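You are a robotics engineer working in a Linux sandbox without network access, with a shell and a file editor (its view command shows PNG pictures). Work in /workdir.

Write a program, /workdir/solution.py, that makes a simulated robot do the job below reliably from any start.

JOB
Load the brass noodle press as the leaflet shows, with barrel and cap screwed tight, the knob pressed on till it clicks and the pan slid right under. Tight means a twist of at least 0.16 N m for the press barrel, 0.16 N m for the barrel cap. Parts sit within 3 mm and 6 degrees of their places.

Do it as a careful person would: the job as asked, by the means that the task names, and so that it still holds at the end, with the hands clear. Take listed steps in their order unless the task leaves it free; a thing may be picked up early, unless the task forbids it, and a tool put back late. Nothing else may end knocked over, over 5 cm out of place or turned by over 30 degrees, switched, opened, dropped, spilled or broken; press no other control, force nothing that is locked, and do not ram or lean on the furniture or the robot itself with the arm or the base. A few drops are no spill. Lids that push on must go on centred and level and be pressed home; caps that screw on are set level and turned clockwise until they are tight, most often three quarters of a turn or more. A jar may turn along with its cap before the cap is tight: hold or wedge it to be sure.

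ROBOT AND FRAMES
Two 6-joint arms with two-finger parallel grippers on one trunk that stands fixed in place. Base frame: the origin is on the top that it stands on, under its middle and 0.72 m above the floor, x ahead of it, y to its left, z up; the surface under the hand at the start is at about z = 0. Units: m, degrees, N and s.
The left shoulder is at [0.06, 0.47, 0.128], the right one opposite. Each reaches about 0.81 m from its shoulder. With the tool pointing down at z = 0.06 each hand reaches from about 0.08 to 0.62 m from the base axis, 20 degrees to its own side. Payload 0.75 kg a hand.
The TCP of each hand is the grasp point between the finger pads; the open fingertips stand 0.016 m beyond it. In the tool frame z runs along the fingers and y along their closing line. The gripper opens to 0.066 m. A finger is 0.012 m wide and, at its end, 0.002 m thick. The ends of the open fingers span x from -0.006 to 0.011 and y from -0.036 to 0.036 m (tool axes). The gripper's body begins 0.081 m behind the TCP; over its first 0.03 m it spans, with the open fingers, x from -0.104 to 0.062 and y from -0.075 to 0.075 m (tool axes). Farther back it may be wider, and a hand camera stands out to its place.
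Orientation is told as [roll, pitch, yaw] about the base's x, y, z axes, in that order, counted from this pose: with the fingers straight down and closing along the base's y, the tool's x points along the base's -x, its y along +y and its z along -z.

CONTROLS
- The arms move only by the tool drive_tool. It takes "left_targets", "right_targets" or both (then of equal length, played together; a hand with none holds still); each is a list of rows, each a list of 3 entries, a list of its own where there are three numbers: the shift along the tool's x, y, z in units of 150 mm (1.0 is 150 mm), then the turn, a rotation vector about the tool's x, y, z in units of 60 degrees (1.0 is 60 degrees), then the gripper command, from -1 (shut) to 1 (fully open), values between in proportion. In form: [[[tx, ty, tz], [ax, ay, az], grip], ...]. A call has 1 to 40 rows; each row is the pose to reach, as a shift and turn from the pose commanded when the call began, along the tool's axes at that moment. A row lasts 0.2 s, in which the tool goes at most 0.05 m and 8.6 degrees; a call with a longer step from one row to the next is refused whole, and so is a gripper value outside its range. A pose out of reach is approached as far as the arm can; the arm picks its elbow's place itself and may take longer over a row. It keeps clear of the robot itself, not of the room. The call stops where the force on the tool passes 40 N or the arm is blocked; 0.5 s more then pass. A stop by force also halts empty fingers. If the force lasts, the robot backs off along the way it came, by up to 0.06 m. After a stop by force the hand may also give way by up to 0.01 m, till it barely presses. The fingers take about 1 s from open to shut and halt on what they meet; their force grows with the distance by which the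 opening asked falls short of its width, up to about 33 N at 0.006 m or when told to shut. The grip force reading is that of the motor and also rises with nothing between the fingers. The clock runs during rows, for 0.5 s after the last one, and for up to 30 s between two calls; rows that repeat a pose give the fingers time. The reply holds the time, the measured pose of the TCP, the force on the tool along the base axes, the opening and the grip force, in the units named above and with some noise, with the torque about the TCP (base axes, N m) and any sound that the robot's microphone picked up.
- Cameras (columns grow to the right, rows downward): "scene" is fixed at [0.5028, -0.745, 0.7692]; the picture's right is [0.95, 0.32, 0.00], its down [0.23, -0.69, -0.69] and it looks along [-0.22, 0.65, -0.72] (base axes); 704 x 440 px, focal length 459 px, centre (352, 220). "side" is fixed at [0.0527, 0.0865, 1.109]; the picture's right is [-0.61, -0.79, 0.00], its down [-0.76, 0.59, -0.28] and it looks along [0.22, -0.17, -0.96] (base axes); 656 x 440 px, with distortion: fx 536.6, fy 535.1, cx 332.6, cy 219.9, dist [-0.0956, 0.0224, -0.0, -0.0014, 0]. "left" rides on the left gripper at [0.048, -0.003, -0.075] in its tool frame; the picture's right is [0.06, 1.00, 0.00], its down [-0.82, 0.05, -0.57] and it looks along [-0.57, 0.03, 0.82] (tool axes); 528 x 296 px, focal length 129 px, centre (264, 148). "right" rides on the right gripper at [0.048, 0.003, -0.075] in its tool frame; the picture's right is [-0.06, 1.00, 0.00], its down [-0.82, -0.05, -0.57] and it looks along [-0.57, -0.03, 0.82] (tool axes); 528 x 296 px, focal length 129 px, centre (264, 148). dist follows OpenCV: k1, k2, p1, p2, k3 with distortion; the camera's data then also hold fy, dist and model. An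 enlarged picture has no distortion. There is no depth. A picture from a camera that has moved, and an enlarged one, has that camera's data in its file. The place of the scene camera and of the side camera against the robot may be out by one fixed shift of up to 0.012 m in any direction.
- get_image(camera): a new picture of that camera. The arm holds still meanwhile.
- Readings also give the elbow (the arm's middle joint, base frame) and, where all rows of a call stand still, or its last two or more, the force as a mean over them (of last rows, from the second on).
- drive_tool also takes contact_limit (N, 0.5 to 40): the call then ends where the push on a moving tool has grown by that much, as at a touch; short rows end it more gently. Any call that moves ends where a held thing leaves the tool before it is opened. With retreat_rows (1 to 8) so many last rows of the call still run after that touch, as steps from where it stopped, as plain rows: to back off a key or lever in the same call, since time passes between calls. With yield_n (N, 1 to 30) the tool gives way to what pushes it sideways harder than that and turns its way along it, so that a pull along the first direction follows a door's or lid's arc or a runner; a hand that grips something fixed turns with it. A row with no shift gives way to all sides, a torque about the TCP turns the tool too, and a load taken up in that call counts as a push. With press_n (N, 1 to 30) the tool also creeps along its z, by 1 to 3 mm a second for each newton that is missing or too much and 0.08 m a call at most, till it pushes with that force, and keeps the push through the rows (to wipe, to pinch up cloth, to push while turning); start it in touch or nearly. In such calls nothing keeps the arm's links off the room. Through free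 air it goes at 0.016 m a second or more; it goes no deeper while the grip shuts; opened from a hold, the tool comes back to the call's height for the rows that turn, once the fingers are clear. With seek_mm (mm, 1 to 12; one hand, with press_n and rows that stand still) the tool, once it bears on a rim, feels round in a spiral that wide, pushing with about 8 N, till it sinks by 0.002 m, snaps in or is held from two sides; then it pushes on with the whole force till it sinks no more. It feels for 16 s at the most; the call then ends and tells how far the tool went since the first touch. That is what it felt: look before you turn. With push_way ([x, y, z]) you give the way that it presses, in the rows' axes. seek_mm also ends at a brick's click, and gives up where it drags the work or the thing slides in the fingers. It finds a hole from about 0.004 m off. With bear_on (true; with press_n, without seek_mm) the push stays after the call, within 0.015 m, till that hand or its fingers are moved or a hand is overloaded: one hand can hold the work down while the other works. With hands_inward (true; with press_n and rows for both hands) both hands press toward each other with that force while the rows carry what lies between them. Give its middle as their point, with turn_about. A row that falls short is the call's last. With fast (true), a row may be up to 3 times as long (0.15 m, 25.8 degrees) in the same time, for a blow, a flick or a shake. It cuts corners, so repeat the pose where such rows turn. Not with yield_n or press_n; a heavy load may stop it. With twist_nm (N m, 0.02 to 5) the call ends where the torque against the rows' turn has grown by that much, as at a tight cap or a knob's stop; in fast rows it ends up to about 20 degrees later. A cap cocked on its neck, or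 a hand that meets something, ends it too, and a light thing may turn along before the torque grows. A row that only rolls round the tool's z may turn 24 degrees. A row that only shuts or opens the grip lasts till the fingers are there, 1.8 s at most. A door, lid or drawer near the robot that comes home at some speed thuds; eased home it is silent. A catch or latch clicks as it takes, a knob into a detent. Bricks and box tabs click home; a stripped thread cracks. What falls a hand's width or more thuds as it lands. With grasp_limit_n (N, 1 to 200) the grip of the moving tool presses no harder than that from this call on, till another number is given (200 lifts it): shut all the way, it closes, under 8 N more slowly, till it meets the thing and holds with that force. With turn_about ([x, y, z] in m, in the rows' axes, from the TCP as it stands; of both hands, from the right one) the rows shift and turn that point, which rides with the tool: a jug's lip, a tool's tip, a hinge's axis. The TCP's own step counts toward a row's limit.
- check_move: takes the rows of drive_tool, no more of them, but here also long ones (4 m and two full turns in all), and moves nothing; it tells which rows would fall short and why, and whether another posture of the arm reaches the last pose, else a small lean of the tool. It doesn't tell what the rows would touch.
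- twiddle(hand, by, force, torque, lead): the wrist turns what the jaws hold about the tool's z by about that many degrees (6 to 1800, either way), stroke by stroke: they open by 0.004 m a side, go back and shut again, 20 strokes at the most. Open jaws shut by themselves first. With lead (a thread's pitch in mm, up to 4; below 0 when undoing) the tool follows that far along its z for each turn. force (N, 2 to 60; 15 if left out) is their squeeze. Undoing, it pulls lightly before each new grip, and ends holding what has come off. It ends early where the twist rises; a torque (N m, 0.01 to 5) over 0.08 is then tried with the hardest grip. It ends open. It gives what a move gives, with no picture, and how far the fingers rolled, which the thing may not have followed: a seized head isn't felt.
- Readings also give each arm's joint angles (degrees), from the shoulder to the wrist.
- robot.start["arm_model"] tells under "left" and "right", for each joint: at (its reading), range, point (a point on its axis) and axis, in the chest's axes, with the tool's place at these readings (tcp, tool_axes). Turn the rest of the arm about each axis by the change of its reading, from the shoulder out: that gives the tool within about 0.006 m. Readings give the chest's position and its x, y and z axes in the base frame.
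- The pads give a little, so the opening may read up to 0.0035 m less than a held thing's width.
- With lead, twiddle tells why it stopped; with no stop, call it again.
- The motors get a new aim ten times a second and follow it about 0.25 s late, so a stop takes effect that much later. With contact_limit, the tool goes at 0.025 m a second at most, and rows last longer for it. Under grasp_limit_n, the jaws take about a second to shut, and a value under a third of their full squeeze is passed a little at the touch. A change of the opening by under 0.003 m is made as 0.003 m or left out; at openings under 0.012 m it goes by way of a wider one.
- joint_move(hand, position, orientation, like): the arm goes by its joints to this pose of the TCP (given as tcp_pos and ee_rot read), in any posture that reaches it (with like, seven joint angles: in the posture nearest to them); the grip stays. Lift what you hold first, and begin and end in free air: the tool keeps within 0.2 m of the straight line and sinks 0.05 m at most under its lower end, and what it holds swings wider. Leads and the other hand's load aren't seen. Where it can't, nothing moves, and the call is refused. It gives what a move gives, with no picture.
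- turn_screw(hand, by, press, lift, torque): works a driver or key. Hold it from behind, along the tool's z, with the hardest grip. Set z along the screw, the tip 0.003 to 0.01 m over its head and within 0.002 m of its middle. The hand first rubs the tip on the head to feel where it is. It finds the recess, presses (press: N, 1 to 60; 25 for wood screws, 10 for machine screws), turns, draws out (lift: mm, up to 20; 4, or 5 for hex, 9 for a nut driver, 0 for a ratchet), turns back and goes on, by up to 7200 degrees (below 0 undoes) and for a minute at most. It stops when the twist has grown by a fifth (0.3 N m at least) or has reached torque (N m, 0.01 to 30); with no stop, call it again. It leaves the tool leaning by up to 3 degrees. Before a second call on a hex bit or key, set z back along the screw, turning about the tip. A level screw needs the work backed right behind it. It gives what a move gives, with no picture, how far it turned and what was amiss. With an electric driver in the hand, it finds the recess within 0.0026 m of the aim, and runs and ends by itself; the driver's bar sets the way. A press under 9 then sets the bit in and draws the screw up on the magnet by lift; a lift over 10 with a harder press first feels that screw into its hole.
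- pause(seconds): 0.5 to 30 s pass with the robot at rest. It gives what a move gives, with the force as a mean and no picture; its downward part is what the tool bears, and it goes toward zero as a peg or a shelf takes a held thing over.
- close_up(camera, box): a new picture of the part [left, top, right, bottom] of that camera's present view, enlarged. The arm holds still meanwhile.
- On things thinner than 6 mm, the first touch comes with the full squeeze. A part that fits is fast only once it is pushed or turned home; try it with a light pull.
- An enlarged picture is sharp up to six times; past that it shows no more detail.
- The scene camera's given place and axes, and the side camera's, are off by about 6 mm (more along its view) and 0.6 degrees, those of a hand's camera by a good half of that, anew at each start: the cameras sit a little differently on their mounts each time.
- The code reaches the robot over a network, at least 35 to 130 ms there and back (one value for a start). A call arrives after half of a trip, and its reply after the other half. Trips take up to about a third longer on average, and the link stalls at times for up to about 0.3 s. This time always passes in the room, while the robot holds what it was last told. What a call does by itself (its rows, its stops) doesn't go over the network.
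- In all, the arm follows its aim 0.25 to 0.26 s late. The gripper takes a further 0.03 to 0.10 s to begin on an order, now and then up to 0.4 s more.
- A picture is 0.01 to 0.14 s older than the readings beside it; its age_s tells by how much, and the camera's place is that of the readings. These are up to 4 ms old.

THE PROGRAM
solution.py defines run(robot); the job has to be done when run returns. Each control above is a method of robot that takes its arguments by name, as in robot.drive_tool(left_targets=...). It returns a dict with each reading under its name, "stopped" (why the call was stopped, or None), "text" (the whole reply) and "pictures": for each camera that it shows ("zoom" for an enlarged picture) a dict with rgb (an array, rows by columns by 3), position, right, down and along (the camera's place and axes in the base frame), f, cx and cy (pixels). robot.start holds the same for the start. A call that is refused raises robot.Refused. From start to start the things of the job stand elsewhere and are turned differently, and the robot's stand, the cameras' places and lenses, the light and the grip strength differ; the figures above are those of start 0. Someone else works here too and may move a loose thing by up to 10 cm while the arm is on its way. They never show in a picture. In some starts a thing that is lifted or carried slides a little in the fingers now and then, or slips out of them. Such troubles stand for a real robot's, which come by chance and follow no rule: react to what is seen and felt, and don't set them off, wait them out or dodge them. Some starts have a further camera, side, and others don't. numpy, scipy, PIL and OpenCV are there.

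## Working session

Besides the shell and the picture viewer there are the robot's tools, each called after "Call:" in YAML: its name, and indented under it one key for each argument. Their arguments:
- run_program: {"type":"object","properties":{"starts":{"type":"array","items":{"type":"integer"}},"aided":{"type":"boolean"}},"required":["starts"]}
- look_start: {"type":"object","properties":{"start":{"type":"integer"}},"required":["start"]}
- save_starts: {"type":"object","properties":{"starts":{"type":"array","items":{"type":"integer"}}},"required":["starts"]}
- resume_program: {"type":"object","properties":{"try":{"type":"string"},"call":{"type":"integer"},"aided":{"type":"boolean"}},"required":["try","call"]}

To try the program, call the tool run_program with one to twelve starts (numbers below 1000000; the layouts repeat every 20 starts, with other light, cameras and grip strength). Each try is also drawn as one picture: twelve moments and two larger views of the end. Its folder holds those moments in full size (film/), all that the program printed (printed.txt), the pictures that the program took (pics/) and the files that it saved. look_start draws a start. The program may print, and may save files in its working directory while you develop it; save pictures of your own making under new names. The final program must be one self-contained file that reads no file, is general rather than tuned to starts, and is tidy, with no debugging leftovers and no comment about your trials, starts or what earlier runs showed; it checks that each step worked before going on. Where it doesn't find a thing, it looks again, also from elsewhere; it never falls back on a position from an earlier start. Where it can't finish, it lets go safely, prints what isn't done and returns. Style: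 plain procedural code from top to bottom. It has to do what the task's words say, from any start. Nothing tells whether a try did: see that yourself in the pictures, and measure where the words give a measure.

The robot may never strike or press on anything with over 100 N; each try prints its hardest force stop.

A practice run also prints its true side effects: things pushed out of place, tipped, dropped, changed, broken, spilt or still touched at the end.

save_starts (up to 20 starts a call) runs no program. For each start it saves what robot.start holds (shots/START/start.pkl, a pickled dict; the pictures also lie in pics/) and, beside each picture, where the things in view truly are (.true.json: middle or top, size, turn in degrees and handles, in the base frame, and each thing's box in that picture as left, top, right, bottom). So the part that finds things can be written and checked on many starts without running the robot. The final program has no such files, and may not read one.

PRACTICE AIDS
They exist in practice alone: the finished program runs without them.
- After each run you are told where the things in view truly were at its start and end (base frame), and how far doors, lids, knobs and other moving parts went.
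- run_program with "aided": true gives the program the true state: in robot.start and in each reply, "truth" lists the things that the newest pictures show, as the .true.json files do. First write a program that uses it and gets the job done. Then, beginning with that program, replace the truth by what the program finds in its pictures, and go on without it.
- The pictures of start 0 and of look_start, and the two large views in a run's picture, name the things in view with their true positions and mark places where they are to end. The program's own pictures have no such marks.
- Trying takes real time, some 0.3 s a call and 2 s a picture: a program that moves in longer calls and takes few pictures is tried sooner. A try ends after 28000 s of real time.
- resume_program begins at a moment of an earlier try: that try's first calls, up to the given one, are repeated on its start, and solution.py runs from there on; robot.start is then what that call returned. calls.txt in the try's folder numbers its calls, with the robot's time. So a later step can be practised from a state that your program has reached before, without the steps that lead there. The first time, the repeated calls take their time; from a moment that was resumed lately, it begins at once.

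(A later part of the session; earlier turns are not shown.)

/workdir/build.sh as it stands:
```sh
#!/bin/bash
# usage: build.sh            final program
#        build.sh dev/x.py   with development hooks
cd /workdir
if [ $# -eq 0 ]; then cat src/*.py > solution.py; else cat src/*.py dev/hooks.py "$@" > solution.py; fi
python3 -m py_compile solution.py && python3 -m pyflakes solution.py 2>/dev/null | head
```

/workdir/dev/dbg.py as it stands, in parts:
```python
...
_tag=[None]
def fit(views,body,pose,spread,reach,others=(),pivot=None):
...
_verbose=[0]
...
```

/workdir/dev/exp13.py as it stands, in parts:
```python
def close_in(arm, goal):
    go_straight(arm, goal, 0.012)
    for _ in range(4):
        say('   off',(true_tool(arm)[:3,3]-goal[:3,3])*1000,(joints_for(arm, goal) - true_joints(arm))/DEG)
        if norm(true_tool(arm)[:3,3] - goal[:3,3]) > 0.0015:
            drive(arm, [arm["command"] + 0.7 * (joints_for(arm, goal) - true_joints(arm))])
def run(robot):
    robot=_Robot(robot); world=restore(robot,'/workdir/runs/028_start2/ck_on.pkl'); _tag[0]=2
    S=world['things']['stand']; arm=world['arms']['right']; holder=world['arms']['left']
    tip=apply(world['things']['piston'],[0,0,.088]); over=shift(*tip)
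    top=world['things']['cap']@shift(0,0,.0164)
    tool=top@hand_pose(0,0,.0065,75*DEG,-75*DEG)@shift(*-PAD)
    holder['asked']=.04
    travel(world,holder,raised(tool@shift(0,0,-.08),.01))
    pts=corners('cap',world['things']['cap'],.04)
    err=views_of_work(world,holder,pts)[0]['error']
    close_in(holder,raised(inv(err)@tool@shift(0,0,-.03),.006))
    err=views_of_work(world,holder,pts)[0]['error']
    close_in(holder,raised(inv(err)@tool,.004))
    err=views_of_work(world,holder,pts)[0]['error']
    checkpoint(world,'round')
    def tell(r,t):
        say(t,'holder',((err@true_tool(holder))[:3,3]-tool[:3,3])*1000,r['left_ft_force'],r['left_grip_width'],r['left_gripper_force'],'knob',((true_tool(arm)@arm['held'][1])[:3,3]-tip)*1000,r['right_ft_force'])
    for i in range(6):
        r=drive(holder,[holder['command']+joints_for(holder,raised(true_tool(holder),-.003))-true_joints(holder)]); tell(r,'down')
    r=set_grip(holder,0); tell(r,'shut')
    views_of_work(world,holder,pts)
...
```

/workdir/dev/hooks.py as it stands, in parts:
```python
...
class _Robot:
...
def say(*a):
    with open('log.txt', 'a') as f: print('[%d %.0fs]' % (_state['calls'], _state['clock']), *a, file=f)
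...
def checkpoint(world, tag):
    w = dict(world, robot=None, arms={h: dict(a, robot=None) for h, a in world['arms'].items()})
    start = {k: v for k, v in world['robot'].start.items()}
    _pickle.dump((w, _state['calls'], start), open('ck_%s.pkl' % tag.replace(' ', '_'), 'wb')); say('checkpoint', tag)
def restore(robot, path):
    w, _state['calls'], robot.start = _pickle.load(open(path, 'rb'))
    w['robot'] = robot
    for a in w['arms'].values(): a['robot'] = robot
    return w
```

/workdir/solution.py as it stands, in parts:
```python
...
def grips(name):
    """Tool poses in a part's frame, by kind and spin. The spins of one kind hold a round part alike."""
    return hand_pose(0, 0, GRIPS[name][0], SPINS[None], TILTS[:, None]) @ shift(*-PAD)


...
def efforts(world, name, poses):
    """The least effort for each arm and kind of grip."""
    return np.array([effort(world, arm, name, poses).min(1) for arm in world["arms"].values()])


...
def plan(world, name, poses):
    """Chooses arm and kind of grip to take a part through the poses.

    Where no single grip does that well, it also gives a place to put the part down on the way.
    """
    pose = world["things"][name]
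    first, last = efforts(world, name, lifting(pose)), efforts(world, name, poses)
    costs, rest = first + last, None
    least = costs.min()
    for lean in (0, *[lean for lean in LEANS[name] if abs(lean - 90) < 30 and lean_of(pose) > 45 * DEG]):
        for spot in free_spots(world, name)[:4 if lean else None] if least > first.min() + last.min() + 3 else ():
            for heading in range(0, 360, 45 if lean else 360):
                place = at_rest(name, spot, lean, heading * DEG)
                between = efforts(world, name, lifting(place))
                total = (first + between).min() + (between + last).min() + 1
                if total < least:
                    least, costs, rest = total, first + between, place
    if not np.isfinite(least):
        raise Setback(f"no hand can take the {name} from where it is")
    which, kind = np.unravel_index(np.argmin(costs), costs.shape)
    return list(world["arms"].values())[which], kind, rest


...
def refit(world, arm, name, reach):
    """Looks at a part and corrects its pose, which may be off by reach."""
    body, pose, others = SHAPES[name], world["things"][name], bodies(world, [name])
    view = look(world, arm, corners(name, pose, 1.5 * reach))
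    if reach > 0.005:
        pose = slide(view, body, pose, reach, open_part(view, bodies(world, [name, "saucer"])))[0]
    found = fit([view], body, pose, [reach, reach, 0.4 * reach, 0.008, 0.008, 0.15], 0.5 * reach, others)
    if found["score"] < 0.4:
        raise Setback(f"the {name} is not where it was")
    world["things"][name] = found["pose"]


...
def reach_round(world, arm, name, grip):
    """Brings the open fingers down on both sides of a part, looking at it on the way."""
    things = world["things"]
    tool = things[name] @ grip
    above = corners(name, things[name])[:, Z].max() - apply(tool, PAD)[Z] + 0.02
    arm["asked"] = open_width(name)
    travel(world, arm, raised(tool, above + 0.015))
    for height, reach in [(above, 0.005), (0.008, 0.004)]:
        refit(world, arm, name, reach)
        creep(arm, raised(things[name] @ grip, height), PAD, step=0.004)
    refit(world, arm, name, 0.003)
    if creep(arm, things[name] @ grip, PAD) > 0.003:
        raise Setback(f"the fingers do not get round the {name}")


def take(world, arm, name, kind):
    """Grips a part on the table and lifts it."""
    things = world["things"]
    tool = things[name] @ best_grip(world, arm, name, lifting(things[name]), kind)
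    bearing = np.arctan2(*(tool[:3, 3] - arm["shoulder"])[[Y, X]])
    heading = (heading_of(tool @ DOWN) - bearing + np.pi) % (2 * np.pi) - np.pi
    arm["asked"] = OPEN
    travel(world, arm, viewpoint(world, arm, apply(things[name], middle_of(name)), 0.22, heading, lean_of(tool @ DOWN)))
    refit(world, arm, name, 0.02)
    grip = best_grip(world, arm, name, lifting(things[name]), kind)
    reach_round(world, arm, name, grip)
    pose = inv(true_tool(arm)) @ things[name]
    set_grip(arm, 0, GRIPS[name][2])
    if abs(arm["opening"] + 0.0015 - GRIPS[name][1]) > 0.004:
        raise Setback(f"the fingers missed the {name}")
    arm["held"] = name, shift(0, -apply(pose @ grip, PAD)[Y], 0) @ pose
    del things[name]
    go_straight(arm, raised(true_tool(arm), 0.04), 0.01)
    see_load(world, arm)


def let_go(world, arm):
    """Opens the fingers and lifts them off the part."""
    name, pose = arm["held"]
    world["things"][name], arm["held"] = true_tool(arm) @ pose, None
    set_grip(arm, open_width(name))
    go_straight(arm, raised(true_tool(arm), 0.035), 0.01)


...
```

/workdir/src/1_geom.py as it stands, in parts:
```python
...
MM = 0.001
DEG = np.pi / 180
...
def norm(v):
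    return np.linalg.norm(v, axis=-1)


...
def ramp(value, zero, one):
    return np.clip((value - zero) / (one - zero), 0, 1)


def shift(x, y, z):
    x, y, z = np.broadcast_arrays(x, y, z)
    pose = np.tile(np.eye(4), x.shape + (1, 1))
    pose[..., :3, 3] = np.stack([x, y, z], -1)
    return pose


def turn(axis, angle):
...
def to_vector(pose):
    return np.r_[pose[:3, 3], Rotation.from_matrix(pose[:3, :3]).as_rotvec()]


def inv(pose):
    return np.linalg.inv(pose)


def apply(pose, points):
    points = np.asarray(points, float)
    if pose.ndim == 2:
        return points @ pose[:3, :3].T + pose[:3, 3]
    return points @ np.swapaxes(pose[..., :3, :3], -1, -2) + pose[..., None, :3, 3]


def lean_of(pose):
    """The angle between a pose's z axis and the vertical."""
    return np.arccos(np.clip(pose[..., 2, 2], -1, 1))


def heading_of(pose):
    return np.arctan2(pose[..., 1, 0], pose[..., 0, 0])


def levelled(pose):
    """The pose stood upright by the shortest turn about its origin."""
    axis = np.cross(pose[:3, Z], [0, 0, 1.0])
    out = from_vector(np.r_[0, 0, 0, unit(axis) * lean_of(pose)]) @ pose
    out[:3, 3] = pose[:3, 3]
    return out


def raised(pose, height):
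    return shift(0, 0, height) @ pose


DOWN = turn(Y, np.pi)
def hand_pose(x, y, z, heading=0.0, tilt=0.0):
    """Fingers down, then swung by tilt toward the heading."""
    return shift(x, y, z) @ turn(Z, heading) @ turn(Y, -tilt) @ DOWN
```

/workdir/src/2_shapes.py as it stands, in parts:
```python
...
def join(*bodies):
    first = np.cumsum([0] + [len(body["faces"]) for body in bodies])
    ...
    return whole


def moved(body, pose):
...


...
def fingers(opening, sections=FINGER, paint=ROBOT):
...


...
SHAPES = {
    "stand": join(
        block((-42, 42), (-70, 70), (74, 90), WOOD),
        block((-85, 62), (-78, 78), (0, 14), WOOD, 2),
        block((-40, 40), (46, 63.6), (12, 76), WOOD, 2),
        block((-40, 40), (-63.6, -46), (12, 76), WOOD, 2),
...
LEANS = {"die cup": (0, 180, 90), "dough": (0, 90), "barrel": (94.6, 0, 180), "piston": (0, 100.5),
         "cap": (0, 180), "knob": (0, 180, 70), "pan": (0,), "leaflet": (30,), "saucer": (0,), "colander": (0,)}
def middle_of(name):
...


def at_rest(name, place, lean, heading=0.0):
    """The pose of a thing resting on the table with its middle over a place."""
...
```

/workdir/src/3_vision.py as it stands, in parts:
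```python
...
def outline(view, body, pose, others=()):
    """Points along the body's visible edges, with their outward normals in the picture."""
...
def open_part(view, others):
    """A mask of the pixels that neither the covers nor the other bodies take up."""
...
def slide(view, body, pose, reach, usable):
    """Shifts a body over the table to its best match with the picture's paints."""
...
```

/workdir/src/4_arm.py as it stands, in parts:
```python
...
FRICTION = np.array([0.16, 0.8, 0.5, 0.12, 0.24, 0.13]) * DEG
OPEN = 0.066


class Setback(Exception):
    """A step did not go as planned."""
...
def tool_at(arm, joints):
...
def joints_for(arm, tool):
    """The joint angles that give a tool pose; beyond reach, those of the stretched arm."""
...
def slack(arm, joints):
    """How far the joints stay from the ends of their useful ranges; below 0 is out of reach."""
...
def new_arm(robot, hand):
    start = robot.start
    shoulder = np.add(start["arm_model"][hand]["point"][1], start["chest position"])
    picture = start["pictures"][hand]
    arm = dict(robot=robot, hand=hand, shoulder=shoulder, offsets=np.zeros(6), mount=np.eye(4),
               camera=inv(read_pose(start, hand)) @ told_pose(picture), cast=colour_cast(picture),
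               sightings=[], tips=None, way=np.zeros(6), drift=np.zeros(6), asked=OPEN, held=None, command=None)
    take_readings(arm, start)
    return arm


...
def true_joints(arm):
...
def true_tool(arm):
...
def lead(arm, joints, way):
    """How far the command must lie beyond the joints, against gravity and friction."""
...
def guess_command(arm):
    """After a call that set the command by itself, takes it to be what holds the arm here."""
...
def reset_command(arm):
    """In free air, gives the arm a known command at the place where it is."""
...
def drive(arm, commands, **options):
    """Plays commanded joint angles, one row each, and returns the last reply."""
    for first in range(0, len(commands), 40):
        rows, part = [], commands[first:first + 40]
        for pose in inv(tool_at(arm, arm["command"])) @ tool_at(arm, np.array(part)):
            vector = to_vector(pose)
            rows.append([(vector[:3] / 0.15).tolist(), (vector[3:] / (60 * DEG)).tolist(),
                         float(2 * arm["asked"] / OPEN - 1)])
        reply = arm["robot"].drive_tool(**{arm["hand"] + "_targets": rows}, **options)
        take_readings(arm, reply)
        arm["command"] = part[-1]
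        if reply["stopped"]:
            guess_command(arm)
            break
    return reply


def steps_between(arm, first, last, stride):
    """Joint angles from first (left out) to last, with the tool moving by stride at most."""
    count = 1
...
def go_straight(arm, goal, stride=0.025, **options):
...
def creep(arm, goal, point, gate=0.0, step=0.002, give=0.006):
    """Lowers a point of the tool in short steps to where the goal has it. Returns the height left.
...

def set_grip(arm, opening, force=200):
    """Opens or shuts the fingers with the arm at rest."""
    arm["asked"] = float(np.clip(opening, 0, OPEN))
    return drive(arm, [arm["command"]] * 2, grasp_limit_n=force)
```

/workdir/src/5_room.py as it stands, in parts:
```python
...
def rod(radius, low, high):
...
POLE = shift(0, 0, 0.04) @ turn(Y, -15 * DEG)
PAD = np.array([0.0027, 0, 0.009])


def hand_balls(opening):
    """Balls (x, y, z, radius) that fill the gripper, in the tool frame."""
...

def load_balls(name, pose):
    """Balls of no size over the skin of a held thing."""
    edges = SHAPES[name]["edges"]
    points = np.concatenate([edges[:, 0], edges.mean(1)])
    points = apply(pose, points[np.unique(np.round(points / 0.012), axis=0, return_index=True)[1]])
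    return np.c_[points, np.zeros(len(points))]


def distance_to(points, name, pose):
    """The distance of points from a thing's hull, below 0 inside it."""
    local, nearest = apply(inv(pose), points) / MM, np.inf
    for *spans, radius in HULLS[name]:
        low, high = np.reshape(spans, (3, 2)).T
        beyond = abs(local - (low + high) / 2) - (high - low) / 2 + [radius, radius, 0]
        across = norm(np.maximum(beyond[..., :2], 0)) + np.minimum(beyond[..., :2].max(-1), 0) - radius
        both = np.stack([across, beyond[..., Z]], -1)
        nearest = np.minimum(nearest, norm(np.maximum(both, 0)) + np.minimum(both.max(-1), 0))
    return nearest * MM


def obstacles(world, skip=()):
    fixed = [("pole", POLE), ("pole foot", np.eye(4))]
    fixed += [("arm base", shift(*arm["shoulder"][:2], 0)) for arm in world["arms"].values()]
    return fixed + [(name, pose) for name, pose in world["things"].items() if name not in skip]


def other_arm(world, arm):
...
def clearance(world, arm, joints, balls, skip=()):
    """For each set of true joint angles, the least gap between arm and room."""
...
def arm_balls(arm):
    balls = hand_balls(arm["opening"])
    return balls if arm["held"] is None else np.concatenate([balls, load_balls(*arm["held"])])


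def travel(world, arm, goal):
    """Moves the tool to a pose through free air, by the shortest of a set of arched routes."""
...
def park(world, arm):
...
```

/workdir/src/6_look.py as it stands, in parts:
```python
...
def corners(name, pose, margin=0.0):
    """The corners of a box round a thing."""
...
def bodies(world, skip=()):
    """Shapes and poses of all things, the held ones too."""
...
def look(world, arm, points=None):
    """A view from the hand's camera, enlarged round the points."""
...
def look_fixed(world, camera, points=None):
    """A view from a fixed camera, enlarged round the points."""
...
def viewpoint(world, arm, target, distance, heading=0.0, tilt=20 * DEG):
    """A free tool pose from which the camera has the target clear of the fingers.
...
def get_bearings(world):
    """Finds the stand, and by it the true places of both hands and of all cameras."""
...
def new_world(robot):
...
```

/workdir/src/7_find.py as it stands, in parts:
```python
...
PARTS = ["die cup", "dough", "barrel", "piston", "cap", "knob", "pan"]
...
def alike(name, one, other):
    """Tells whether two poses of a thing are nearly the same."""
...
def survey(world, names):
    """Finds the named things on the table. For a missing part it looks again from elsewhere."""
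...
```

```bash
cd /workdir && python3 - <<'EOF'
p='src/4_arm.py'; s=open(p).read()
s=s.replace('''OPEN = 0.066
''','''STIFFNESS = np.array([43, 265, 227, 10, 37, 10.4])
OPEN = 0.066
''')
s=s.replace('''        arm["command"] = part[-1]
        if reply["stopped"]:
            guess_command(arm)
            break
    return reply
''','''        arm["command"] = part[-1]
        if reply["stopped"]:
            guess_command(arm)
            break
    if arm["held"] and arm["opening"] < 0.6 * arm["gripped"]:
        name, arm["held"] = arm["held"][0], None
        raise Setback(f"the {name} slipped out of the fingers")
    return reply
''')
s=s.replace('''asked=OPEN, held=None, command=None)''','''asked=OPEN, held=None, gripped=0.0,
               command=None)''')
s=s.replace('''def set_grip(arm''','''def close_in(arm, goal):
    """Goes to a pose in free air and makes up for what the joints fall short."""
    go_straight(arm, goal, 0.012)
    for _ in range(4):
        if norm(true_tool(arm)[:3, 3] - goal[:3, 3]) > 0.0015:
            drive(arm, [arm["command"] + 0.7 * (joints_for(arm, goal) - true_joints(arm))])


def push(arm, joints, force, stride=0.02):
    """Sets the command so far beyond true joint angles that the pads, if held there, push with a force."""
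    pads = apply(tool_at(arm, joints + 1e-4 * np.eye(7, 6)), [PAD])[:, 0]
    command = joints - arm["offsets"] + lead(arm, joints, 0) + (pads[:6] - pads[6]) / 1e-4 @ force / STIFFNESS
    arm["way"] = np.zeros(6)
    return drive(arm, steps_between(arm, arm["command"], command, stride) + [command])


def roll(arm, angle):
    """Turns the last joint alone. Returns the twist that it then bears."""
    count = int(abs(angle) / (20 * DEG)) + 1
    reply = drive(arm, [arm["command"] + np.eye(6)[5] * angle * (k + 1) / count for k in range(count)])
    if reply["stopped"]:
        raise Setback(f"the {arm['hand']} wrist was stopped: {reply['stopped']}")
    return 0.5 * (reply[arm["hand"] + "_moment"][Z] + STIFFNESS[5] * (arm["command"] - arm["read"])[5])


def set_grip(arm''')
s=s.replace('''OPEN = 0.066
''','''OPEN = 0.066
PAD = np.array([0.0027, 0, 0.009])
''')
open(p,'w').write(s)

p='src/5_room.py'; s=open(p).read()
s=s.replace('''PAD = np.array([0.0027, 0, 0.009])
''','')
old=s[s.index('def load_balls'):s.index('def distance_to')]
s=s.replace(old,'''def skin(name, spacing):
    """Points spread over a thing's edges."""
    edges = SHAPES[name]["edges"]
    points = (edges[:, 0] + np.linspace(0, 1, 25)[:, None, None] * (edges[:, 1] - edges[:, 0])).reshape(-1, 3)
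    return points[np.unique(np.round(points / spacing), axis=0, return_index=True)[1]]


''')
s=s.replace('''    balls = hand_balls(arm["opening"])
    return balls if arm["held"] is None else np.concatenate([balls, load_balls(*arm["held"])])
''','''    """The balls of the hand, and points on what it holds as balls of no size."""
    points = apply(arm["held"][1], skin(arm["held"][0], 0.012)) if arm["held"] else np.zeros((0, 3))
    return np.concatenate([hand_balls(arm["opening"]), np.pad(points, [(0, 0), (0, 1)])])
''')
open(p,'w').write(s)

p='src/1_geom.py'; s=open(p).read()
open(p,'w').write(s)
EOF
cat > src/8_handle.py <<'EOF'


# ---------------------------------------------------------------- planning grips

# For each part: height of the pads on its axis, its width there, and the grip's force.
GRIPS = {"die cup": (0.016, 0.038, 200), "dough": (0.034, 0.03, 3), "barrel": (0.055, 0.0458, 200),
         "piston": (0.072, 0.0098, 200), "cap": (0.012, 0.0556, 200), "knob": (0.022, 0.042, 200),
         "pan": (0.026, 0.012, 200)}
TILTS, SPINS = np.arange(-90, 91, 7.5) * DEG, np.arange(0, 360, 15) * DEG


def grips(name):
    """Tool poses in a part's frame, by kind and spin. The spins of one kind hold a round part alike."""
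    if name == "pan":
        flips = turn(Z, np.array([0, np.pi]))[:, None]
        return (hand_pose(-0.065, 0, GRIPS[name][0], 0, TILTS[9:21]) @ shift(*-PAD) @ flips).reshape(-1, 1, 4, 4)
    return hand_pose(0, 0, GRIPS[name][0], SPINS[None], TILTS[:, None]) @ shift(*-PAD)


def open_width(name):
    return min(GRIPS[name][1] + (0.02 if name == "pan" else 0.03), OPEN)


def effort(world, arm, name, poses, choices):
    """How awkward each of the grips is for taking a part through the poses; inf where it cannot."""
    tools = np.array([pose @ choices for pose in poses])
    joints = joints_for(arm, tools)
    room, tilt = slack(arm, joints).min(0), lean_of(tools[0] @ DOWN)
    good = (room > 1 * DEG) & (np.abs(np.diff(joints, axis=0)).max((0, -1)) < 60 * DEG) & (tilt < 80 * DEG)
    gaps = np.zeros(room.shape)
    if good.any():
        gaps[good] = clearance(world, arm, joints[:, good].reshape(-1, 6), hand_balls(open_width(name)),
                               [name]).reshape(len(tools), -1).min(0)
    cost = (ramp(room, 15 * DEG, 0) ** 2 + 2 * ramp(joints[..., 2].min(0), 70 * DEG, 17 * DEG) ** 2
            + 2 * ramp(gaps, 0.025, 0) ** 2 + tilt ** 2 + 3 * abs(tools[0, ..., Z, Y])
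            + 0.1 * abs(joints[0, ..., 3]) + 0.1 * abs(joints[0, ..., 5]))
    return np.where(good & (gaps > 0.002), cost, np.inf)


def best_grip(world, arm, name, poses, choices):
    costs = effort(world, arm, name, poses, choices)
    if not np.isfinite(costs.min()):
        raise Setback(f"the {arm['hand']} hand has no grip for the {name}")
    return choices[np.unravel_index(np.argmin(costs), costs.shape)]


def lifting(pose):
    return [pose, raised(pose, 0.05)]


def efforts(world, name, poses):
    """The least effort for each arm and kind of grip."""
    return np.array([effort(world, arm, name, poses, grips(name)).min(1) for arm in world["arms"].values()])


def rest_places(world, name, lean):
    """Poses on the table with room for a part and a hand, the handiest first."""
    spots = np.stack(np.meshgrid(np.arange(0.08, 0.46, 0.02), np.arange(-0.4, 0.41, 0.02), [0.0]), -1).reshape(-1, 3)
    others = obstacles(world, [name])
    gaps = np.min([distance_to(spots, *thing) for thing in others], 0)
    chosen = []
    for k in np.argsort(0.15 * abs(spots[:, Y]) + 0.1 * abs(spots[:, X] - 0.22) - np.minimum(gaps, 0.11)):
        if gaps[k] > 0.04 and all(norm(spots[k] - spot) > 0.08 for spot in chosen):
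            chosen.append(spots[k])
    headings = range(0, 360, 45 if lean or name == "pan" else 360)
    places = [at_rest(name, spot, lean, heading * DEG) for spot in chosen[:7] for heading in headings]
    points = skin(name, 0.012)
    return [place for place in places if min(distance_to(apply(place, points), *thing).min() for thing in others) > 0.02]


def plan(world, name, way):
    """Chooses arm and kind of grip to take a part along a way.

    Where no single grip does that well, it also gives a place to put the part down in between.
    """
    pose = world["things"][name]
    first, last = efforts(world, name, lifting(pose)), efforts(world, name, way)
    costs, rest = first + last, None
    least, floor = costs.min(), first.min() + last.min()
    for lean in (0, *[lean for lean in LEANS[name] if abs(lean - 90) < 30 and lean_of(pose) > 45 * DEG]):
        for place in rest_places(world, name, lean) if least > floor + 3 else ():
            between = efforts(world, name, lifting(place))
            total = (first + between).min() + (between + last).min() + 1
            if total < least:
                least, costs, rest = total, first + between, place
    if not np.isfinite(least):
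        raise Setback(f"no hand can take the {name} from where it is")
    which, kind = np.unravel_index(np.argmin(costs), costs.shape)
    return list(world["arms"].values())[which], kind, rest


# ---------------------------------------------------------------- taking and leaving

def refit(world, arm, name, reach):
    """Looks at a part and corrects its pose, which may be off by reach."""
    body, pose, others = SHAPES[name], world["things"][name], bodies(world, [name])
    view = look(world, arm, corners(name, pose, 1.5 * reach))
    if reach > 0.005 and name != "pan":
        pose = slide(view, body, pose, reach, open_part(view, bodies(world, [name, "saucer"])))[0]
    found = fit([view], body, pose, [reach, reach, 0.4 * reach, 0.008, 0.008, 0.15], 0.5 * reach, others)
    if found["score"] < 0.4:
        del world["things"][name]
        raise Setback(f"the {name} is not where it was")
    world["things"][name] = found["pose"]


def load_shape(arm):
    """The held part's body. The dough is as thin as the fingers have squeezed it."""
    name, pose = arm["held"]
    thin = min(arm["opening"] / GRIPS[name][1], 1) if name == "dough" else 1
    return moved(SHAPES[name], inv(pose) @ np.diag([1, thin, 1, 1]) @ pose)


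def fit_load(world, arm, views, tool):
    """Measures in the views how the held part sits in the fingers. Tells whether it shows there."""
    name, pose = arm["held"]
    body, others, best = load_shape(arm), bodies(world, [name]), dict(score=0.0)
    for size in (1, 3):
        if best["score"] < 0.6:
            spread = [0.002 * size, 0.001, 0.002 * size, 0.012, 0.04 * size, 0.02]
            found = fit(views, body, tool @ pose, spread, 0.003 * size, others, tool @ shift(*PAD))
            best = found if found["score"] > best["score"] + 0.05 else best
    if best["score"] > 0.35:
        arm["held"] = name, inv(tool) @ best["pose"]
    return best["score"] > 0.35


def see_load(world, arm):
    name, pose = arm["held"]
    view = look(world, arm, corners(name, true_tool(arm) @ pose, 0.008))
    return fit_load(world, arm, [view], view["tool"])


def reach_round(world, arm, name, grip):
    """Brings the open fingers down on both sides of a part, looking at it on the way."""
    things = world["things"]
    tool = things[name] @ grip
    above = corners(name, things[name])[:, Z].max() - apply(tool, PAD)[Z] + 0.02
    arm["asked"] = open_width(name)
    travel(world, arm, raised(tool, above + 0.015))
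    for height, reach in [(above, 0.005), (0.008, 0.004)]:
        refit(world, arm, name, reach)
        creep(arm, raised(things[name] @ grip, height), PAD, step=0.004)
    refit(world, arm, name, 0.003)
    if creep(arm, things[name] @ grip, PAD) > 0.003:
        raise Setback(f"the fingers do not get round the {name}")


def grasp(world, arm, name):
    """Shuts the fingers on a part and checks its width."""
    _, width, force = GRIPS[name]
    pose = inv(true_tool(arm)) @ world["things"].pop(name)
    set_grip(arm, 0, force)
    if not width - (0.009 if name == "dough" else 0.005) < arm["opening"] < width + 0.003:
        raise Setback(f"the fingers missed the {name}")
    gripped = [-0.065 * (name == "pan"), 0, GRIPS[name][0]]
    arm["held"], arm["gripped"] = (name, shift(0, -apply(pose, gripped)[Y], 0) @ pose), arm["opening"]


def take(world, arm, name, kind):
    """Grips a part and lifts it."""
    things = world["things"]
    tool = things[name] @ best_grip(world, arm, name, lifting(things[name]), grips(name)[kind])
    bearing = np.arctan2(*(tool[:3, 3] - arm["shoulder"])[[Y, X]])
    heading = (heading_of(tool @ DOWN) - bearing + np.pi) % (2 * np.pi) - np.pi
    arm["asked"] = OPEN
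    travel(world, arm, viewpoint(world, arm, apply(things[name], middle_of(name)), 0.22, heading, lean_of(tool @ DOWN)))
    refit(world, arm, name, 0.02)
    reach_round(world, arm, name, best_grip(world, arm, name, lifting(things[name]), grips(name)[kind]))
    grasp(world, arm, name)
    go_straight(arm, raised(true_tool(arm), 0.04), 0.01)
    see_load(world, arm)


def release(world, arm):
    name, pose = arm["held"]
    world["things"][name], arm["held"] = true_tool(arm) @ pose, None
    set_grip(arm, open_width(name))


def let_go(world, arm):
    """Opens the fingers and lifts them off the part."""
    release(world, arm)
    go_straight(arm, raised(true_tool(arm), 0.035), 0.01)


def holds(arm):
    """The tool's poses in the held part's frame; a round part may be spun."""
    name, pose = arm["held"]
    return turn(Z, np.zeros(1) if name == "pan" else SPINS) @ inv(pose)


def carry(world, arm, way):
    """Brings the held part to the last pose of a way, spun so that the arm can go the rest of it."""
    travel(world, arm, way[-1] @ best_grip(world, arm, arm["held"][0], way, holds(arm)))


def tool_for(arm, pose, tool):
    """The tool pose that gives the held part a pose, a round part spun as it is at the given tool pose."""
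    name, held = arm["held"]
    return pose @ turn(Z, 0 if name == "pan" else heading_of(levelled(inv(pose) @ tool @ held))) @ inv(held)


def put_down(world, arm, place):
    name = arm["held"][0]
    carry(world, arm, lifting(place))
    see_load(world, arm)
    goal = tool_for(arm, place, true_tool(arm))
    go_straight(arm, raised(goal, 0.012), 0.01)
    creep(arm, raised(goal, -0.001 if name == "dough" else -0.005), PAD)
    let_go(world, arm)
    pose = world["things"][name]
    world["things"][name] = raised(pose, place[Z, 3] - pose[Z, 3])


def fetch(world, name, way):
    """Gets a part into a hand that can take it along the way, and brings it to the way's last pose."""
    for _ in range(4):
        for arm in world["arms"].values():
            if arm["held"] and np.isfinite(effort(world, arm, name, way, holds(arm)).min()):
                carry(world, arm, way)
                return arm
            if arm["held"]:
                put_aside(world, arm)
        if name not in world["things"]:
            survey(world, [name])
        if name not in world["things"]:
            raise Setback(f"the {name} is nowhere to be seen")
        if name == "dough":
            ends = [world["things"][name] @ end for end in (np.eye(4), shift(*2 * middle_of(name)) @ DOWN)]
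            world["things"][name] = min(ends, key=lambda end: (efforts(world, name, lifting(end))
                                                               + efforts(world, name, way)).min() + lean_of(end))
        arm, kind, rest = plan(world, name, way)
        park(world, other_arm(world, arm))
        take(world, arm, name, kind)
        if rest is not None:
            put_down(world, arm, rest)
    raise Setback(f"no grip brings the {name} to the press")


def put_aside(world, arm):
    """Puts the held part down on a free spot of the table."""
    name = arm["held"][0]
    for place in [place for lean in LEANS[name] for place in rest_places(world, name, lean)]:
        if np.isfinite(effort(world, arm, name, lifting(place), holds(arm)).min()):
            return put_down(world, arm, place)
    raise Setback(f"there is no place to put the {name} down")
EOF
cat > src/9_job.py <<'EOF'


# ---------------------------------------------------------------- fitting parts together

# Heights of a part's foot over the table: where it must be centred, where it comes to rest, where it ends.
HEIGHTS = {"die cup": (0.097, 0.09, 0.09), "dough": (0.107, 0.0932, 0.0932), "barrel": (0.099, 0.096, 0.09),
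           "piston": (0.17, 0.138, 0.138), "cap": (0.17, 0.1668, 0.1608), "knob": (0.226, 0.2156, 0.2134)}
ROD_TIP, CAP_HOLE, CAP_TOP = 0.088, 0.0115, 0.0164


def press_so_far(world):
    """The stand and the parts fitted to it, as one body in the stand's frame."""
    things = world["things"]
    return join(SHAPES["stand"], *[moved(SHAPES[name], inv(things["stand"]) @ things[name]) for name in world["fitted"]])


def views_of_work(world, arm, points, cameras=None):
    """Views of points at the press, each camera set right by the press's outline. The hand's comes first."""
    stand, press = world["things"]["stand"], press_so_far(world)
    others = bodies(world, ["stand", *world["fitted"]])
    views = []
    for camera in [None, *(world["cameras"] if cameras is None else cameras)]:
        view = look(world, arm, points) if camera is None else look_fixed(world, camera, points)
        found = fit([view], press, stand, [0.002] * 3 + [0.006] * 3, 0.003, others, shift(*np.mean(points, 0)))
        view["error"] = stand @ inv(found["pose"]) if found["score"] > 0.35 else np.eye(4)
        view["pose"] = view["error"] @ view["pose"]
        view["covers"] = [(body, view["error"] @ pose) for body, pose in view["covers"]]
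        if camera is None or found["score"] > 0.35:
            views.append(view)
    return views


def hand_error(world, arm, name):
    """Where the hand truly is against where its joints tell, as seen on a part at the press."""
    return views_of_work(world, arm, corners(name, world["things"][name], 0.04), [])[0]["error"]


def aim(world, arm, pose):
    """Looks at the held part and the press together; returns the tool pose that would give the part a pose."""
    name, held = arm["held"]
    points = np.concatenate([corners(name, true_tool(arm) @ held, 0.01), corners(name, pose, 0.025)])
    views = views_of_work(world, arm, points)
    tool = views[0]["error"] @ true_tool(arm)
    if not fit_load(world, arm, views, tool):
        raise Setback(f"the {name} does not show in the fingers")
    return inv(views[0]["error"]) @ tool_for(arm, pose, tool)


def height_over(arm, goal):
    """How far the held part's foot is above where the goal would have it."""
    return ((true_tool(arm) - goal) @ arm["held"][1])[Z, 3]


def enter(world, arm, gate, depth, short):
    """Centres the held part over a gate and lowers it by depth beyond; it may stay short of that by so much."""
    name = arm["held"][0]
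    for _ in range(4):
        goal = aim(world, arm, gate)
        go_straight(arm, raised(goal, 0.012), 0.008)
        creep(arm, raised(goal, 0.006), arm["held"][1][:3, 3], step=0.003)
        goal = aim(world, arm, gate)
        creep(arm, raised(goal, -depth), arm["held"][1][:3, 3], depth)
        goal = aim(world, arm, gate)
        if height_over(arm, goal) < short - depth:
            return
        go_straight(arm, raised(goal, 0.02), 0.008)
    raise Setback(f"the {name} does not go into its place")


def on_axis(world, height):
    return raised(world["things"]["stand"], height)


def rod_tip(world):
    return shift(*apply(world["things"]["piston"], [0, 0, ROD_TIP]))


def inspect(world, arm, name, seat):
    """Measures where a part at the press is. Returns its shift from a seat and its lean."""
    views = views_of_work(world, arm, corners(name, seat, 0.025))
    fits = [fit(views, SHAPES[name], pose, [0.003, 0.003, 0.004, 0.06, 0.06, 0.03], 0.004, bodies(world, [name]))
            for pose in (seat, world["things"][name])]
    found = max(fits, key=lambda entry: entry["score"])
    if found["score"] < 0.35:
        del world["things"][name]
        raise Setback(f"the {name} does not show in its place")
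    world["things"][name] = found["pose"]
    return (inv(seat) @ found["pose"])[:3, 3], lean_of(found["pose"])


def check_seat(world, arm, name, height):
    off, lean = inspect(world, arm, name, on_axis(world, height))
    if norm(off[:2]) > 0.0025 or abs(off[Z]) > 0.0025 or lean > 4.5 * DEG:
        raise Setback(f"the {name} sits {norm(off) / MM:.1f} mm and {lean / DEG:.1f} degrees off its place")


def put_in(world, name):
    """Brings a part to the press, lowers it into its place and lets go."""
    gate, rest, _ = HEIGHTS[name]
    top = {"barrel": HEIGHTS["piston"][1], "cap": HEIGHTS["knob"][0]}.get(name, gate)
    arm = fetch(world, name, [on_axis(world, rest), on_axis(world, top + 0.022)])
    if name == "barrel":
        enter(world, arm, on_axis(world, top - 0.008), 0.008, 0.005)
    if name == "cap":
        enter(world, arm, raised(rod_tip(world), -CAP_HOLE), 0.012, 0.006)
    if name in ("dough", "piston"):
        enter(world, arm, on_axis(world, gate), gate - rest - 0.002, 0.003)
    else:
        enter(world, arm, on_axis(world, gate), gate - rest + 0.002, 0.004)
    let_go(world, arm)
    check_seat(world, arm, name, rest)


def screw(world, name):
    """Turns a part that rests on its thread clockwise, stroke by stroke, until it is tight."""
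    _, rest, end = HEIGHTS[name]
    axis = world["things"]["stand"][:3, 3]
    arm = min(world["arms"].values(), key=lambda arm: norm(arm["shoulder"] - axis))
    bearing = np.arctan2(*(axis - arm["shoulder"])[[Y, X]])
    top, grip = 2 * middle_of(name)[Z], {"barrel": 0.054, "cap": 0.007}[name]
    park(world, other_arm(world, arm))
    arm["asked"] = OPEN
    travel(world, arm, hand_pose(*axis[:2], rest + top + 0.03, bearing, 15 * DEG))
    back = inv(hand_error(world, arm, name))
    go_straight(arm, back @ hand_pose(*axis[:2], rest + grip + 0.01, bearing), 0.01)
    twist, firm = 0.0, 0.0
    for stroke in range(7):
        roll(arm, -160 * DEG - arm["command"][5])
        height = max(rest - 0.0017 * stroke, end) + grip
        goal = back @ hand_pose(*axis[:2], height, heading_of(true_tool(arm) @ DOWN))
        go_straight(arm, raised(goal, 0.007), 0.01)
        creep(arm, goal, np.zeros(3), step=0.003)
        set_grip(arm, 0)
        while arm["command"][5] < 150 * DEG and twist < 0.45 and firm < 40 * DEG:
            step = 15 * DEG if twist < 0.18 else 3 * DEG
            twist = roll(arm, step)
            firm = firm + step if twist > 0.27 else 0.0
        set_grip(arm, OPEN)
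        if twist >= 0.45 or firm >= 40 * DEG:
            break
    roll(arm, -arm["command"][5])
    go_straight(arm, back @ hand_pose(*axis[:2], rest + top + 0.04, bearing, 15 * DEG), 0.01)
    if twist < 0.27:
        raise Setback(f"the {name} does not get tight")
    check_seat(world, arm, name, end)
    world["things"][name] = on_axis(world, end)


def hold_rod(world, arm):
    """Grips the piston's rod with the fingers lying on the cap, so that a push on the rod spares the dough."""
    cap = world["things"]["cap"]
    choices = hand_pose(0, 0, CAP_TOP + 0.009, SPINS, np.array([[-75], [-67.5], [75]]) * DEG) @ shift(*-PAD)
    without_rod = dict(world, things={name: pose for name, pose in world["things"].items() if name != "piston"})
    tool = cap @ best_grip(without_rod, arm, "cap", [cap, raised(cap, 0.005)], choices)
    arm["asked"] = open_width("piston")
    travel(world, arm, raised(tool @ shift(0, 0, -0.07), 0.005))
    for distance in (0.03, 0):
        back = inv(hand_error(world, arm, "cap"))
        close_in(arm, raised(back @ tool @ shift(0, 0, -distance), 0.003))
    go_straight(arm, raised(back @ tool, -0.009), 0.005, free=False)
    set_grip(arm, 0)
    if abs(arm["opening"] + 0.001 - GRIPS["piston"][1]) > 0.003:
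        raise Setback("the fingers missed the rod")


def leave_rod(arm):
    joints = true_joints(arm)
    push(arm, joints, np.zeros(3))
    set_grip(arm, open_width("piston"))
    go_straight(arm, raised(true_tool(arm), 0.005), 0.005, free=False)
    go_straight(arm, true_tool(arm) @ shift(0, 0, -0.06), 0.012)


def press_knob(world, name):
    """Sets the knob on the rod and presses it until it clicks, while the other hand holds the rod."""
    gate, rest, end = HEIGHTS[name]
    tip = rod_tip(world)
    arm = fetch(world, name, [raised(tip, end - gate), raised(tip, 0.022)])
    holder = other_arm(world, arm)
    enter(world, arm, tip, gate - rest - 0.002, 0.003)
    hold_rod(world, holder)
    joints, clicked = true_joints(arm), False
    for force in range(14, 60, 4):
        reply = push(arm, joints, np.array([0, 0, -force]))
        clicked = any(sound in str(reply.get("heard")) for sound in ("snap", "click"))
        if clicked or height_over(arm, aim(world, arm, tip)) < end - gate - 0.004:
            break
    push(arm, true_joints(arm), np.zeros(3))
    let_go(world, arm)
    leave_rod(holder)
    park(world, holder)
    if not clicked:
        raise Setback("the knob did not click")
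    check_seat(world, arm, name, end)


PAN_STOPS = [-0.104, -0.058, -0.026, 0.005]


def pan_track(world, first, last):
    """Poses of the pan on its way in between the legs. It swerves where the robot's pole is in the way."""
    stand, points, track = world["things"]["stand"], skin("pan", 0.006), []
    points = points[abs(points[:, Z] - 0.02) < 0.003]
    sides, yaws = np.mgrid[-30:31, -20:21:2].reshape(2, -1)
    for x in np.linspace(first, last, 2 + int((last - first) / 0.008)):
        poses = stand @ shift(x, sides * MM, 0.014) @ turn(Z, yaws * DEG)
        legs, pole = (distance_to(apply(poses, points), *thing).min(1) for thing in [("stand", stand), ("pole foot", np.eye(4))])
        cost = np.maximum(1 - legs / 0.003, 0) ** 2 + np.maximum(1 - pole / 0.012, 0) ** 2
        track.append(poses[np.argmin(cost + 0.002 * abs(sides) + 0.004 * abs(yaws))])
    return track


def run(robot):
    pass
EOF
cat > dev/exp14.py <<'EOF'
def run(robot):
    robot=_Robot(robot); world=restore(robot,'/workdir/runs/028_start2/ck_on.pkl'); _tag[0]=1
    arm=world['arms']['right']; holder=world['arms']['left']; arm['gripped']=.04
    gate,rest,end=HEIGHTS['knob']; tip=rod_tip(world)
    hold_rod(world, holder); say(true_joints(holder)/DEG)
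    checkpoint(world,'holding')
    joints, clicked = true_joints(arm), False
    _tag[0]=0
    for force in range(14, 60, 4):
        reply = push(arm, joints, np.array([0, 0, -force]))
        clicked = any(sound in str(reply.get("heard")) for sound in ("snap", "click"))
        h=height_over(arm, aim(world, arm, tip))
        say(force,reply['right_ft_force'],reply['left_ft_force'],'h %.1f'%(h*1000),to_vector(true_tool(arm)@inv(tool_at(arm,joints)))[3:]/DEG,(true_tool(arm)-tool_at(arm,joints))[:3,3]*1000,reply.get('heard'))
        if clicked or h < end - gate - 0.004:
            break
    r=push(arm, true_joints(arm), np.zeros(3)); say(r['right_ft_force'],(true_tool(arm)-tool_at(arm,joints))[:3,3]*1000)
    release(world, arm); say((true_tool(arm)-tool_at(arm,joints))[:3,3]*1000)
    go_straight(arm, raised(true_tool(arm), 0.035), 0.01)
    leave_rod(holder)
    park(world, holder)
    _tag[0]=2
    say(inspect(world, arm, 'knob', on_axis(world,end)))
    world['fitted'].append('knob')
    checkpoint(world,'knob')
EOF
./build.sh dev/dbg.py dev/exp14.py
```

```text
(no output)
```

Call:
resume_program:
  try: "028_start2"
  call: 623

```text
start 2: the program ran to its end; ended at 628 s after 44 calls; force stops 0; side effects: none; picture: runs/030_start2/film.png
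truly, at the start (base frame, m): die cup middle [0.16, 0.015, 0.009], turned -82.0 degrees; pandan dough middle [0.336, 0.281, 0.023], turned 105.0 degrees; piston middle [0.132, -0.195, 0.044], turned 1.0 degrees; catch pan middle [0.414, -0.344, 0.02], turned 8.0 degrees; press barrel middle [0.321, 0.177, 0.026], turned 78.0 degrees; barrel cap middle [0.217, -0.149, 0.009], turned -159.0 degrees; push knob middle [0.334, -0.193, 0.016], turned 24.0 degrees; leaflet middle [0.565, 0.0, 0.133], turned -91.0 degrees; flat dough saucer middle [0.24, 0.3, 0.003], turned -90.0 degrees
truly, at the end (base frame, m): piston middle [0.331, 0.0, 0.182], turned -12.0 degrees; catch pan middle [0.414, -0.344, 0.02], turned 8.0 degrees; press barrel middle [0.33, 0.0, 0.13], turned 150.0 degrees; barrel cap middle [0.33, 0.0, 0.169], turned 125.0 degrees; push knob middle [0.331, 0.0, 0.23], turned 71.0 degrees; leaflet middle [0.565, 0.0, 0.133], turned -91.0 degrees; flat dough saucer middle [0.24, 0.3, 0.003], turned -90.0 degrees
```

```bash
cd /workdir && cat runs/030_start2/log.txt; cat runs/030_start2/printed.txt
```

```text
[625 594s]  fit work 0.56 n116 moved [-0.39  1.09 -0.63] [-0.16  0.05  0.1 ] sd [0.28 0.42 0.67 0.17 0.17 0.28]
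[629 597s]  fit work 0.64 n97 moved [-0.21  1.53 -0.45] [-0.19  0.05  0.03] sd [0.26 0.34 0.68 0.18 0.18 0.27]
[636 604s] [-39.58  28.89  81.66 -73.14  74.51 -73.29]
[636 604s] checkpoint holding
[640 605s] 14 [-0.2, 0.1, 6.7] [-1.4, 2.9, 9.3] h -10.7 [-0.64  0.28 -0.35] [ 0.68 -2.46 -3.69] None
[644 607s] 18 [0.3, 0.8, 11.4] [-1.2, 2.8, 9.5] h -10.9 [-0.93  0.57 -0.34] [ 0.47 -3.29 -3.87] None
[648 609s] 22 [5.5, 8.6, 21.4] [-1.4, 3.6, 9.9] h -11.0 [-1.01  0.61 -0.55] [ 0.38 -3.4  -3.94] None
[652 611s] 26 [6.0, 8.5, 24.8] [-2.7, 3.6, 9.4] h -11.1 [-1.23  0.64 -0.49] [-0.11 -3.71 -4.21] None
[653 612s]   <drive_tool> right joints allow a turn about the tool's z of: [170.0, -170.0] | heard: snap stopped=None
[656 612s] 30 [0.9, 2.7, 19.6] [-1.9, 4.1, 10.0] h -12.1 [-1.58  0.86 -0.31] [-0.42 -4.04 -5.58] snap
[657 615s] [1.5, 1.1, -0.3] [-0.31 -4.24 -5.08]
[658 616s] [-0.31 -4.34 -4.88]
[665 627s]  fit work 0.82 n108 moved [ 0.41 -0.14  0.27] [-0.18  0.11 -0.05] sd [0.28 0.29 0.76 0.15 0.12 0.21]
[666 627s]  fit work 0.75 n103 moved [-0.6   0.65  1.05] [-0.03  0.11 -0.04] sd [1.14 0.82 0.91 0.12 0.16 0.27]
[667 627s]  fit work 0.63 n131 moved [0.52 0.12 0.05] [-0.01  0.27 -0.02] sd [0.42 0.26 1.15 0.09 0.11 0.12]
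[667 627s]  fit knob 0.72 n324 moved [ 0.56 -0.14  0.07] [ 0.4   0.98 -0.33] sd [0.11 0.09 0.1  0.38 0.4  1.57]
[667 627s]  fit knob 0.73 n324 moved [ 0.19  1.84 -0.  ] [-1.57  2.28  0.31] sd [0.11 0.09 0.1  0.39 0.4  1.52]
[667 627s] (array([ 0., -0.,  0.]), np.float64(0.01685737760136599))
[667 627s] checkpoint knob
```

```bash
cd /workdir && python3 - <<'EOF'
p='src/9_job.py'; s=open(p).read()
s=s[:s.index('def run(robot)')]
s+='''def guide(world, arm, track):
    """Leads the held pan through poses. Tells whether it got through without jamming."""
    held = inv(aim(world, arm, track[0]) @ arm["held"][1] @ inv(track[0]))
    for pose in track:
        goal = inv(held) @ pose @ inv(arm["held"][1])
        for _ in range(5):
            short = joints_for(arm, goal) - true_joints(arm)
            drive(arm, steps_between(arm, arm["command"], arm["command"] + 0.8 * short, 0.02))
            behind = (inv(goal @ arm["held"][1]) @ true_tool(arm) @ arm["held"][1])[:3, 3]
            if behind[X] > -0.002 and abs(behind[Y]) < 0.002:
                break
        else:
            if behind[X] < -0.004:
                push(arm, true_joints(arm), np.zeros(3))
                return False
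    return True


def enter_pan(world):
    """Carries the pan to the stand and brings its front half in between the legs. Returns the arm."""
    track = pan_track(world, *PAN_STOPS[:2])
    arm = fetch(world, "pan", [*track[::-1], raised(track[0], 0.035)])
    for _ in range(3):
        for height in (0.015, 0.003):
            close_in(arm, raised(aim(world, arm, track[0]), height))
        if guide(world, arm, [raised(pose, 0.003) for pose in track] + track[-1:]):
            return arm
        go_straight(arm, raised(aim(world, arm, track[0]), 0.004), 0.005, free=False)
    raise Setback("the pan jams between the legs")


def take_handle(world, track):
    """Grips the handle of the pan that lies in the stand, in a way that suits the track ahead. Returns the arm."""
    choices = np.array([shift(-along, 0, 0) @ grips("pan") for along in (0, 0.01, 0.02)])
    way = [*track[::-1], raised(track[0], 0.05)]
    arm = min(world["arms"].values(), key=lambda arm: effort(world, arm, "pan", way, choices).min())
    park(world, other_arm(world, arm))
    reach_round(world, arm, "pan", best_grip(world, arm, "pan", way, choices))
    grasp(world, arm, "pan")
    return arm


def slide_pan(world, name):
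    """Slides the pan under the press, right up to the back stop."""
    things, seat = world["things"], world["things"]["stand"] @ shift(PAN_STOPS[-1], 0, 0.014)
    x, y, z = (inv(things["stand"]) @ things[name])[:3, 3] if name in things else np.full(3, np.inf)
    arm = None
    if not (PAN_STOPS[1] - 0.015 < x < 0.02 and abs(y) < 0.015 and z > 0.01):
        arm, x = enter_pan(world), PAN_STOPS[1]
    for stop in [stop for stop in PAN_STOPS[2:-1] if stop > x + 0.005] + PAN_STOPS[-1:]:
        track, x = pan_track(world, min(x, stop), stop), stop
        if arm is not None and not np.isfinite(effort(world, arm, name, track, holds(arm)).min()):
            let_go(world, arm)
        if arm is None or arm["held"] is None:
            arm = take_handle(world, track)
        guide(world, arm, track)
    push(arm, true_joints(arm), 4 * seat[:3, X], 0.005)
    push(arm, true_joints(arm), 1 * seat[:3, X], 0.01)
    let_go(world, arm)
    off, lean = inspect(world, arm, name, seat)
    if abs(off[X]) > 0.002 or norm(off[1:]) > 0.003 or lean > 3 * DEG:
        raise Setback(f"the pan lies {norm(off) / MM:.1f} mm off its place")


# ---------------------------------------------------------------- the job

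def back_off(world, arm):
    """After a setback, brings a hand into free air."""
    push(arm, true_joints(arm), np.zeros(3))
    if arm["held"] is None:
        set_grip(arm, max(arm["asked"], arm["opening"] + 0.025))
        go_straight(arm, raised(true_tool(arm), 0.01) @ shift(0, 0, -0.04), 0.01, free=False)
    else:
        go_straight(arm, raised(true_tool(arm), 0.04), 0.01, free=False)
    reset_command(arm)


STEPS = [("die cup", [put_in]), ("dough", [put_in]), ("barrel", [put_in, screw]), ("piston", [put_in]),
         ("cap", [put_in, screw]), ("knob", [press_knob]), ("pan", [slide_pan])]


def fit_part(world, name, actions):
    """Does one step of the leaflet, trying again after setbacks."""
    for _ in range(5):
        try:
            for action in actions:
                action(world, name)
            world["fitted"].append(name)
            return
        except (Setback, world["robot"].Refused) as trouble:
            print(f"Trying again: {trouble}.")
            for arm in world["arms"].values():
                back_off(world, arm)
    raise Setback(f"the {name} could not be fitted")


def run(robot):
    world = new_world(robot)
    try:
        get_bearings(world)
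        survey(world, ["leaflet", "colander", "barrel", "cap", "die cup", "knob", "dough", "saucer", "pan", "piston"])
        for name, actions in STEPS:
            fit_part(world, name, actions)
        print("The press is loaded.")
    except (Setback, robot.Refused) as trouble:
        print(f"Giving up: {trouble}. Not done:", ", ".join(name for name in PARTS if name not in world["fitted"]))
    for arm in world["arms"].values():
        try:
            if arm["held"]:
                put_aside(world, arm)
            park(world, arm)
        except (Setback, robot.Refused) as trouble:
            print(f"The {arm['hand']} hand is not clear: {trouble}.")
'''
open(p,'w').write(s)
EOF
cat >> dev/dbg.py <<'EOF'
_drive=drive
def drive(arm,commands,**k):
    r=_drive(arm,commands,**k)
    if _verbose[0]>1 and arm['held']:
        P=inv(_world[0]['things']['stand'])@true_tool(arm)@arm['held'][1]
        say('   at',P[:3,3]*1000,to_vector(P)[3:]/DEG,r[arm['hand']+'_ft_force'])
    return r
_world=[None]
EOF
cat > dev/exp15.py <<'EOF'
def run(robot):
    robot=_Robot(robot); world=restore(robot,'/workdir/runs/030_start2/ck_knob.pkl'); _tag[0]=2; _world[0]=world; _verbose[0]=2
    slide_pan(world,'pan')
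    say((inv(world['things']['stand'])@world['things']['pan'])[:3,3]*1000)
EOF
./build.sh dev/dbg.py dev/exp15.py
```

```text
(no output)
```

Call:
resume_program:
  try: "030_start2"
  call: 667

```text
start 2: the program crashed; ended at 740 s after 131 calls; force stops 0; side effects: none; picture: runs/031_start2/film.png
truly, at the start (base frame, m): die cup middle [0.16, 0.015, 0.009], turned -82.0 degrees; pandan dough middle [0.336, 0.281, 0.023], turned 105.0 degrees; piston middle [0.132, -0.195, 0.044], turned 1.0 degrees; catch pan middle [0.414, -0.344, 0.02], turned 8.0 degrees; press barrel middle [0.321, 0.177, 0.026], turned 78.0 degrees; barrel cap middle [0.217, -0.149, 0.009], turned -159.0 degrees; push knob middle [0.334, -0.193, 0.016], turned 24.0 degrees; leaflet middle [0.565, 0.0, 0.133], turned -91.0 degrees; flat dough saucer middle [0.24, 0.3, 0.003], turned -90.0 degrees
truly, at the end (base frame, m): piston middle [0.331, 0.0, 0.182], turned -12.0 degrees; catch pan middle [0.302, 0.003, 0.034], turned -90.0 degrees; press barrel middle [0.33, 0.0, 0.13], turned 150.0 degrees; barrel cap middle [0.33, 0.0, 0.169], turned 125.0 degrees; push knob middle [0.331, 0.0, 0.23], turned 71.0 degrees; leaflet middle [0.565, 0.0, 0.133], turned -91.0 degrees; flat dough saucer middle [0.24, 0.3, 0.003], turned -90.0 degrees
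Traceback (most recent call last):
  File "solution.py", line 1828, in run
    slide_pan(world,'pan')
    ~~~~~~~~~^^^^^^^^^^^^^
  File "solution.py", line 1694, in slide_pan
    raise Setback(f"the pan lies {norm(off) / MM:.1f} mm off its place")
<run_path>.Setback: the pan lies 7.5 mm off its place
```

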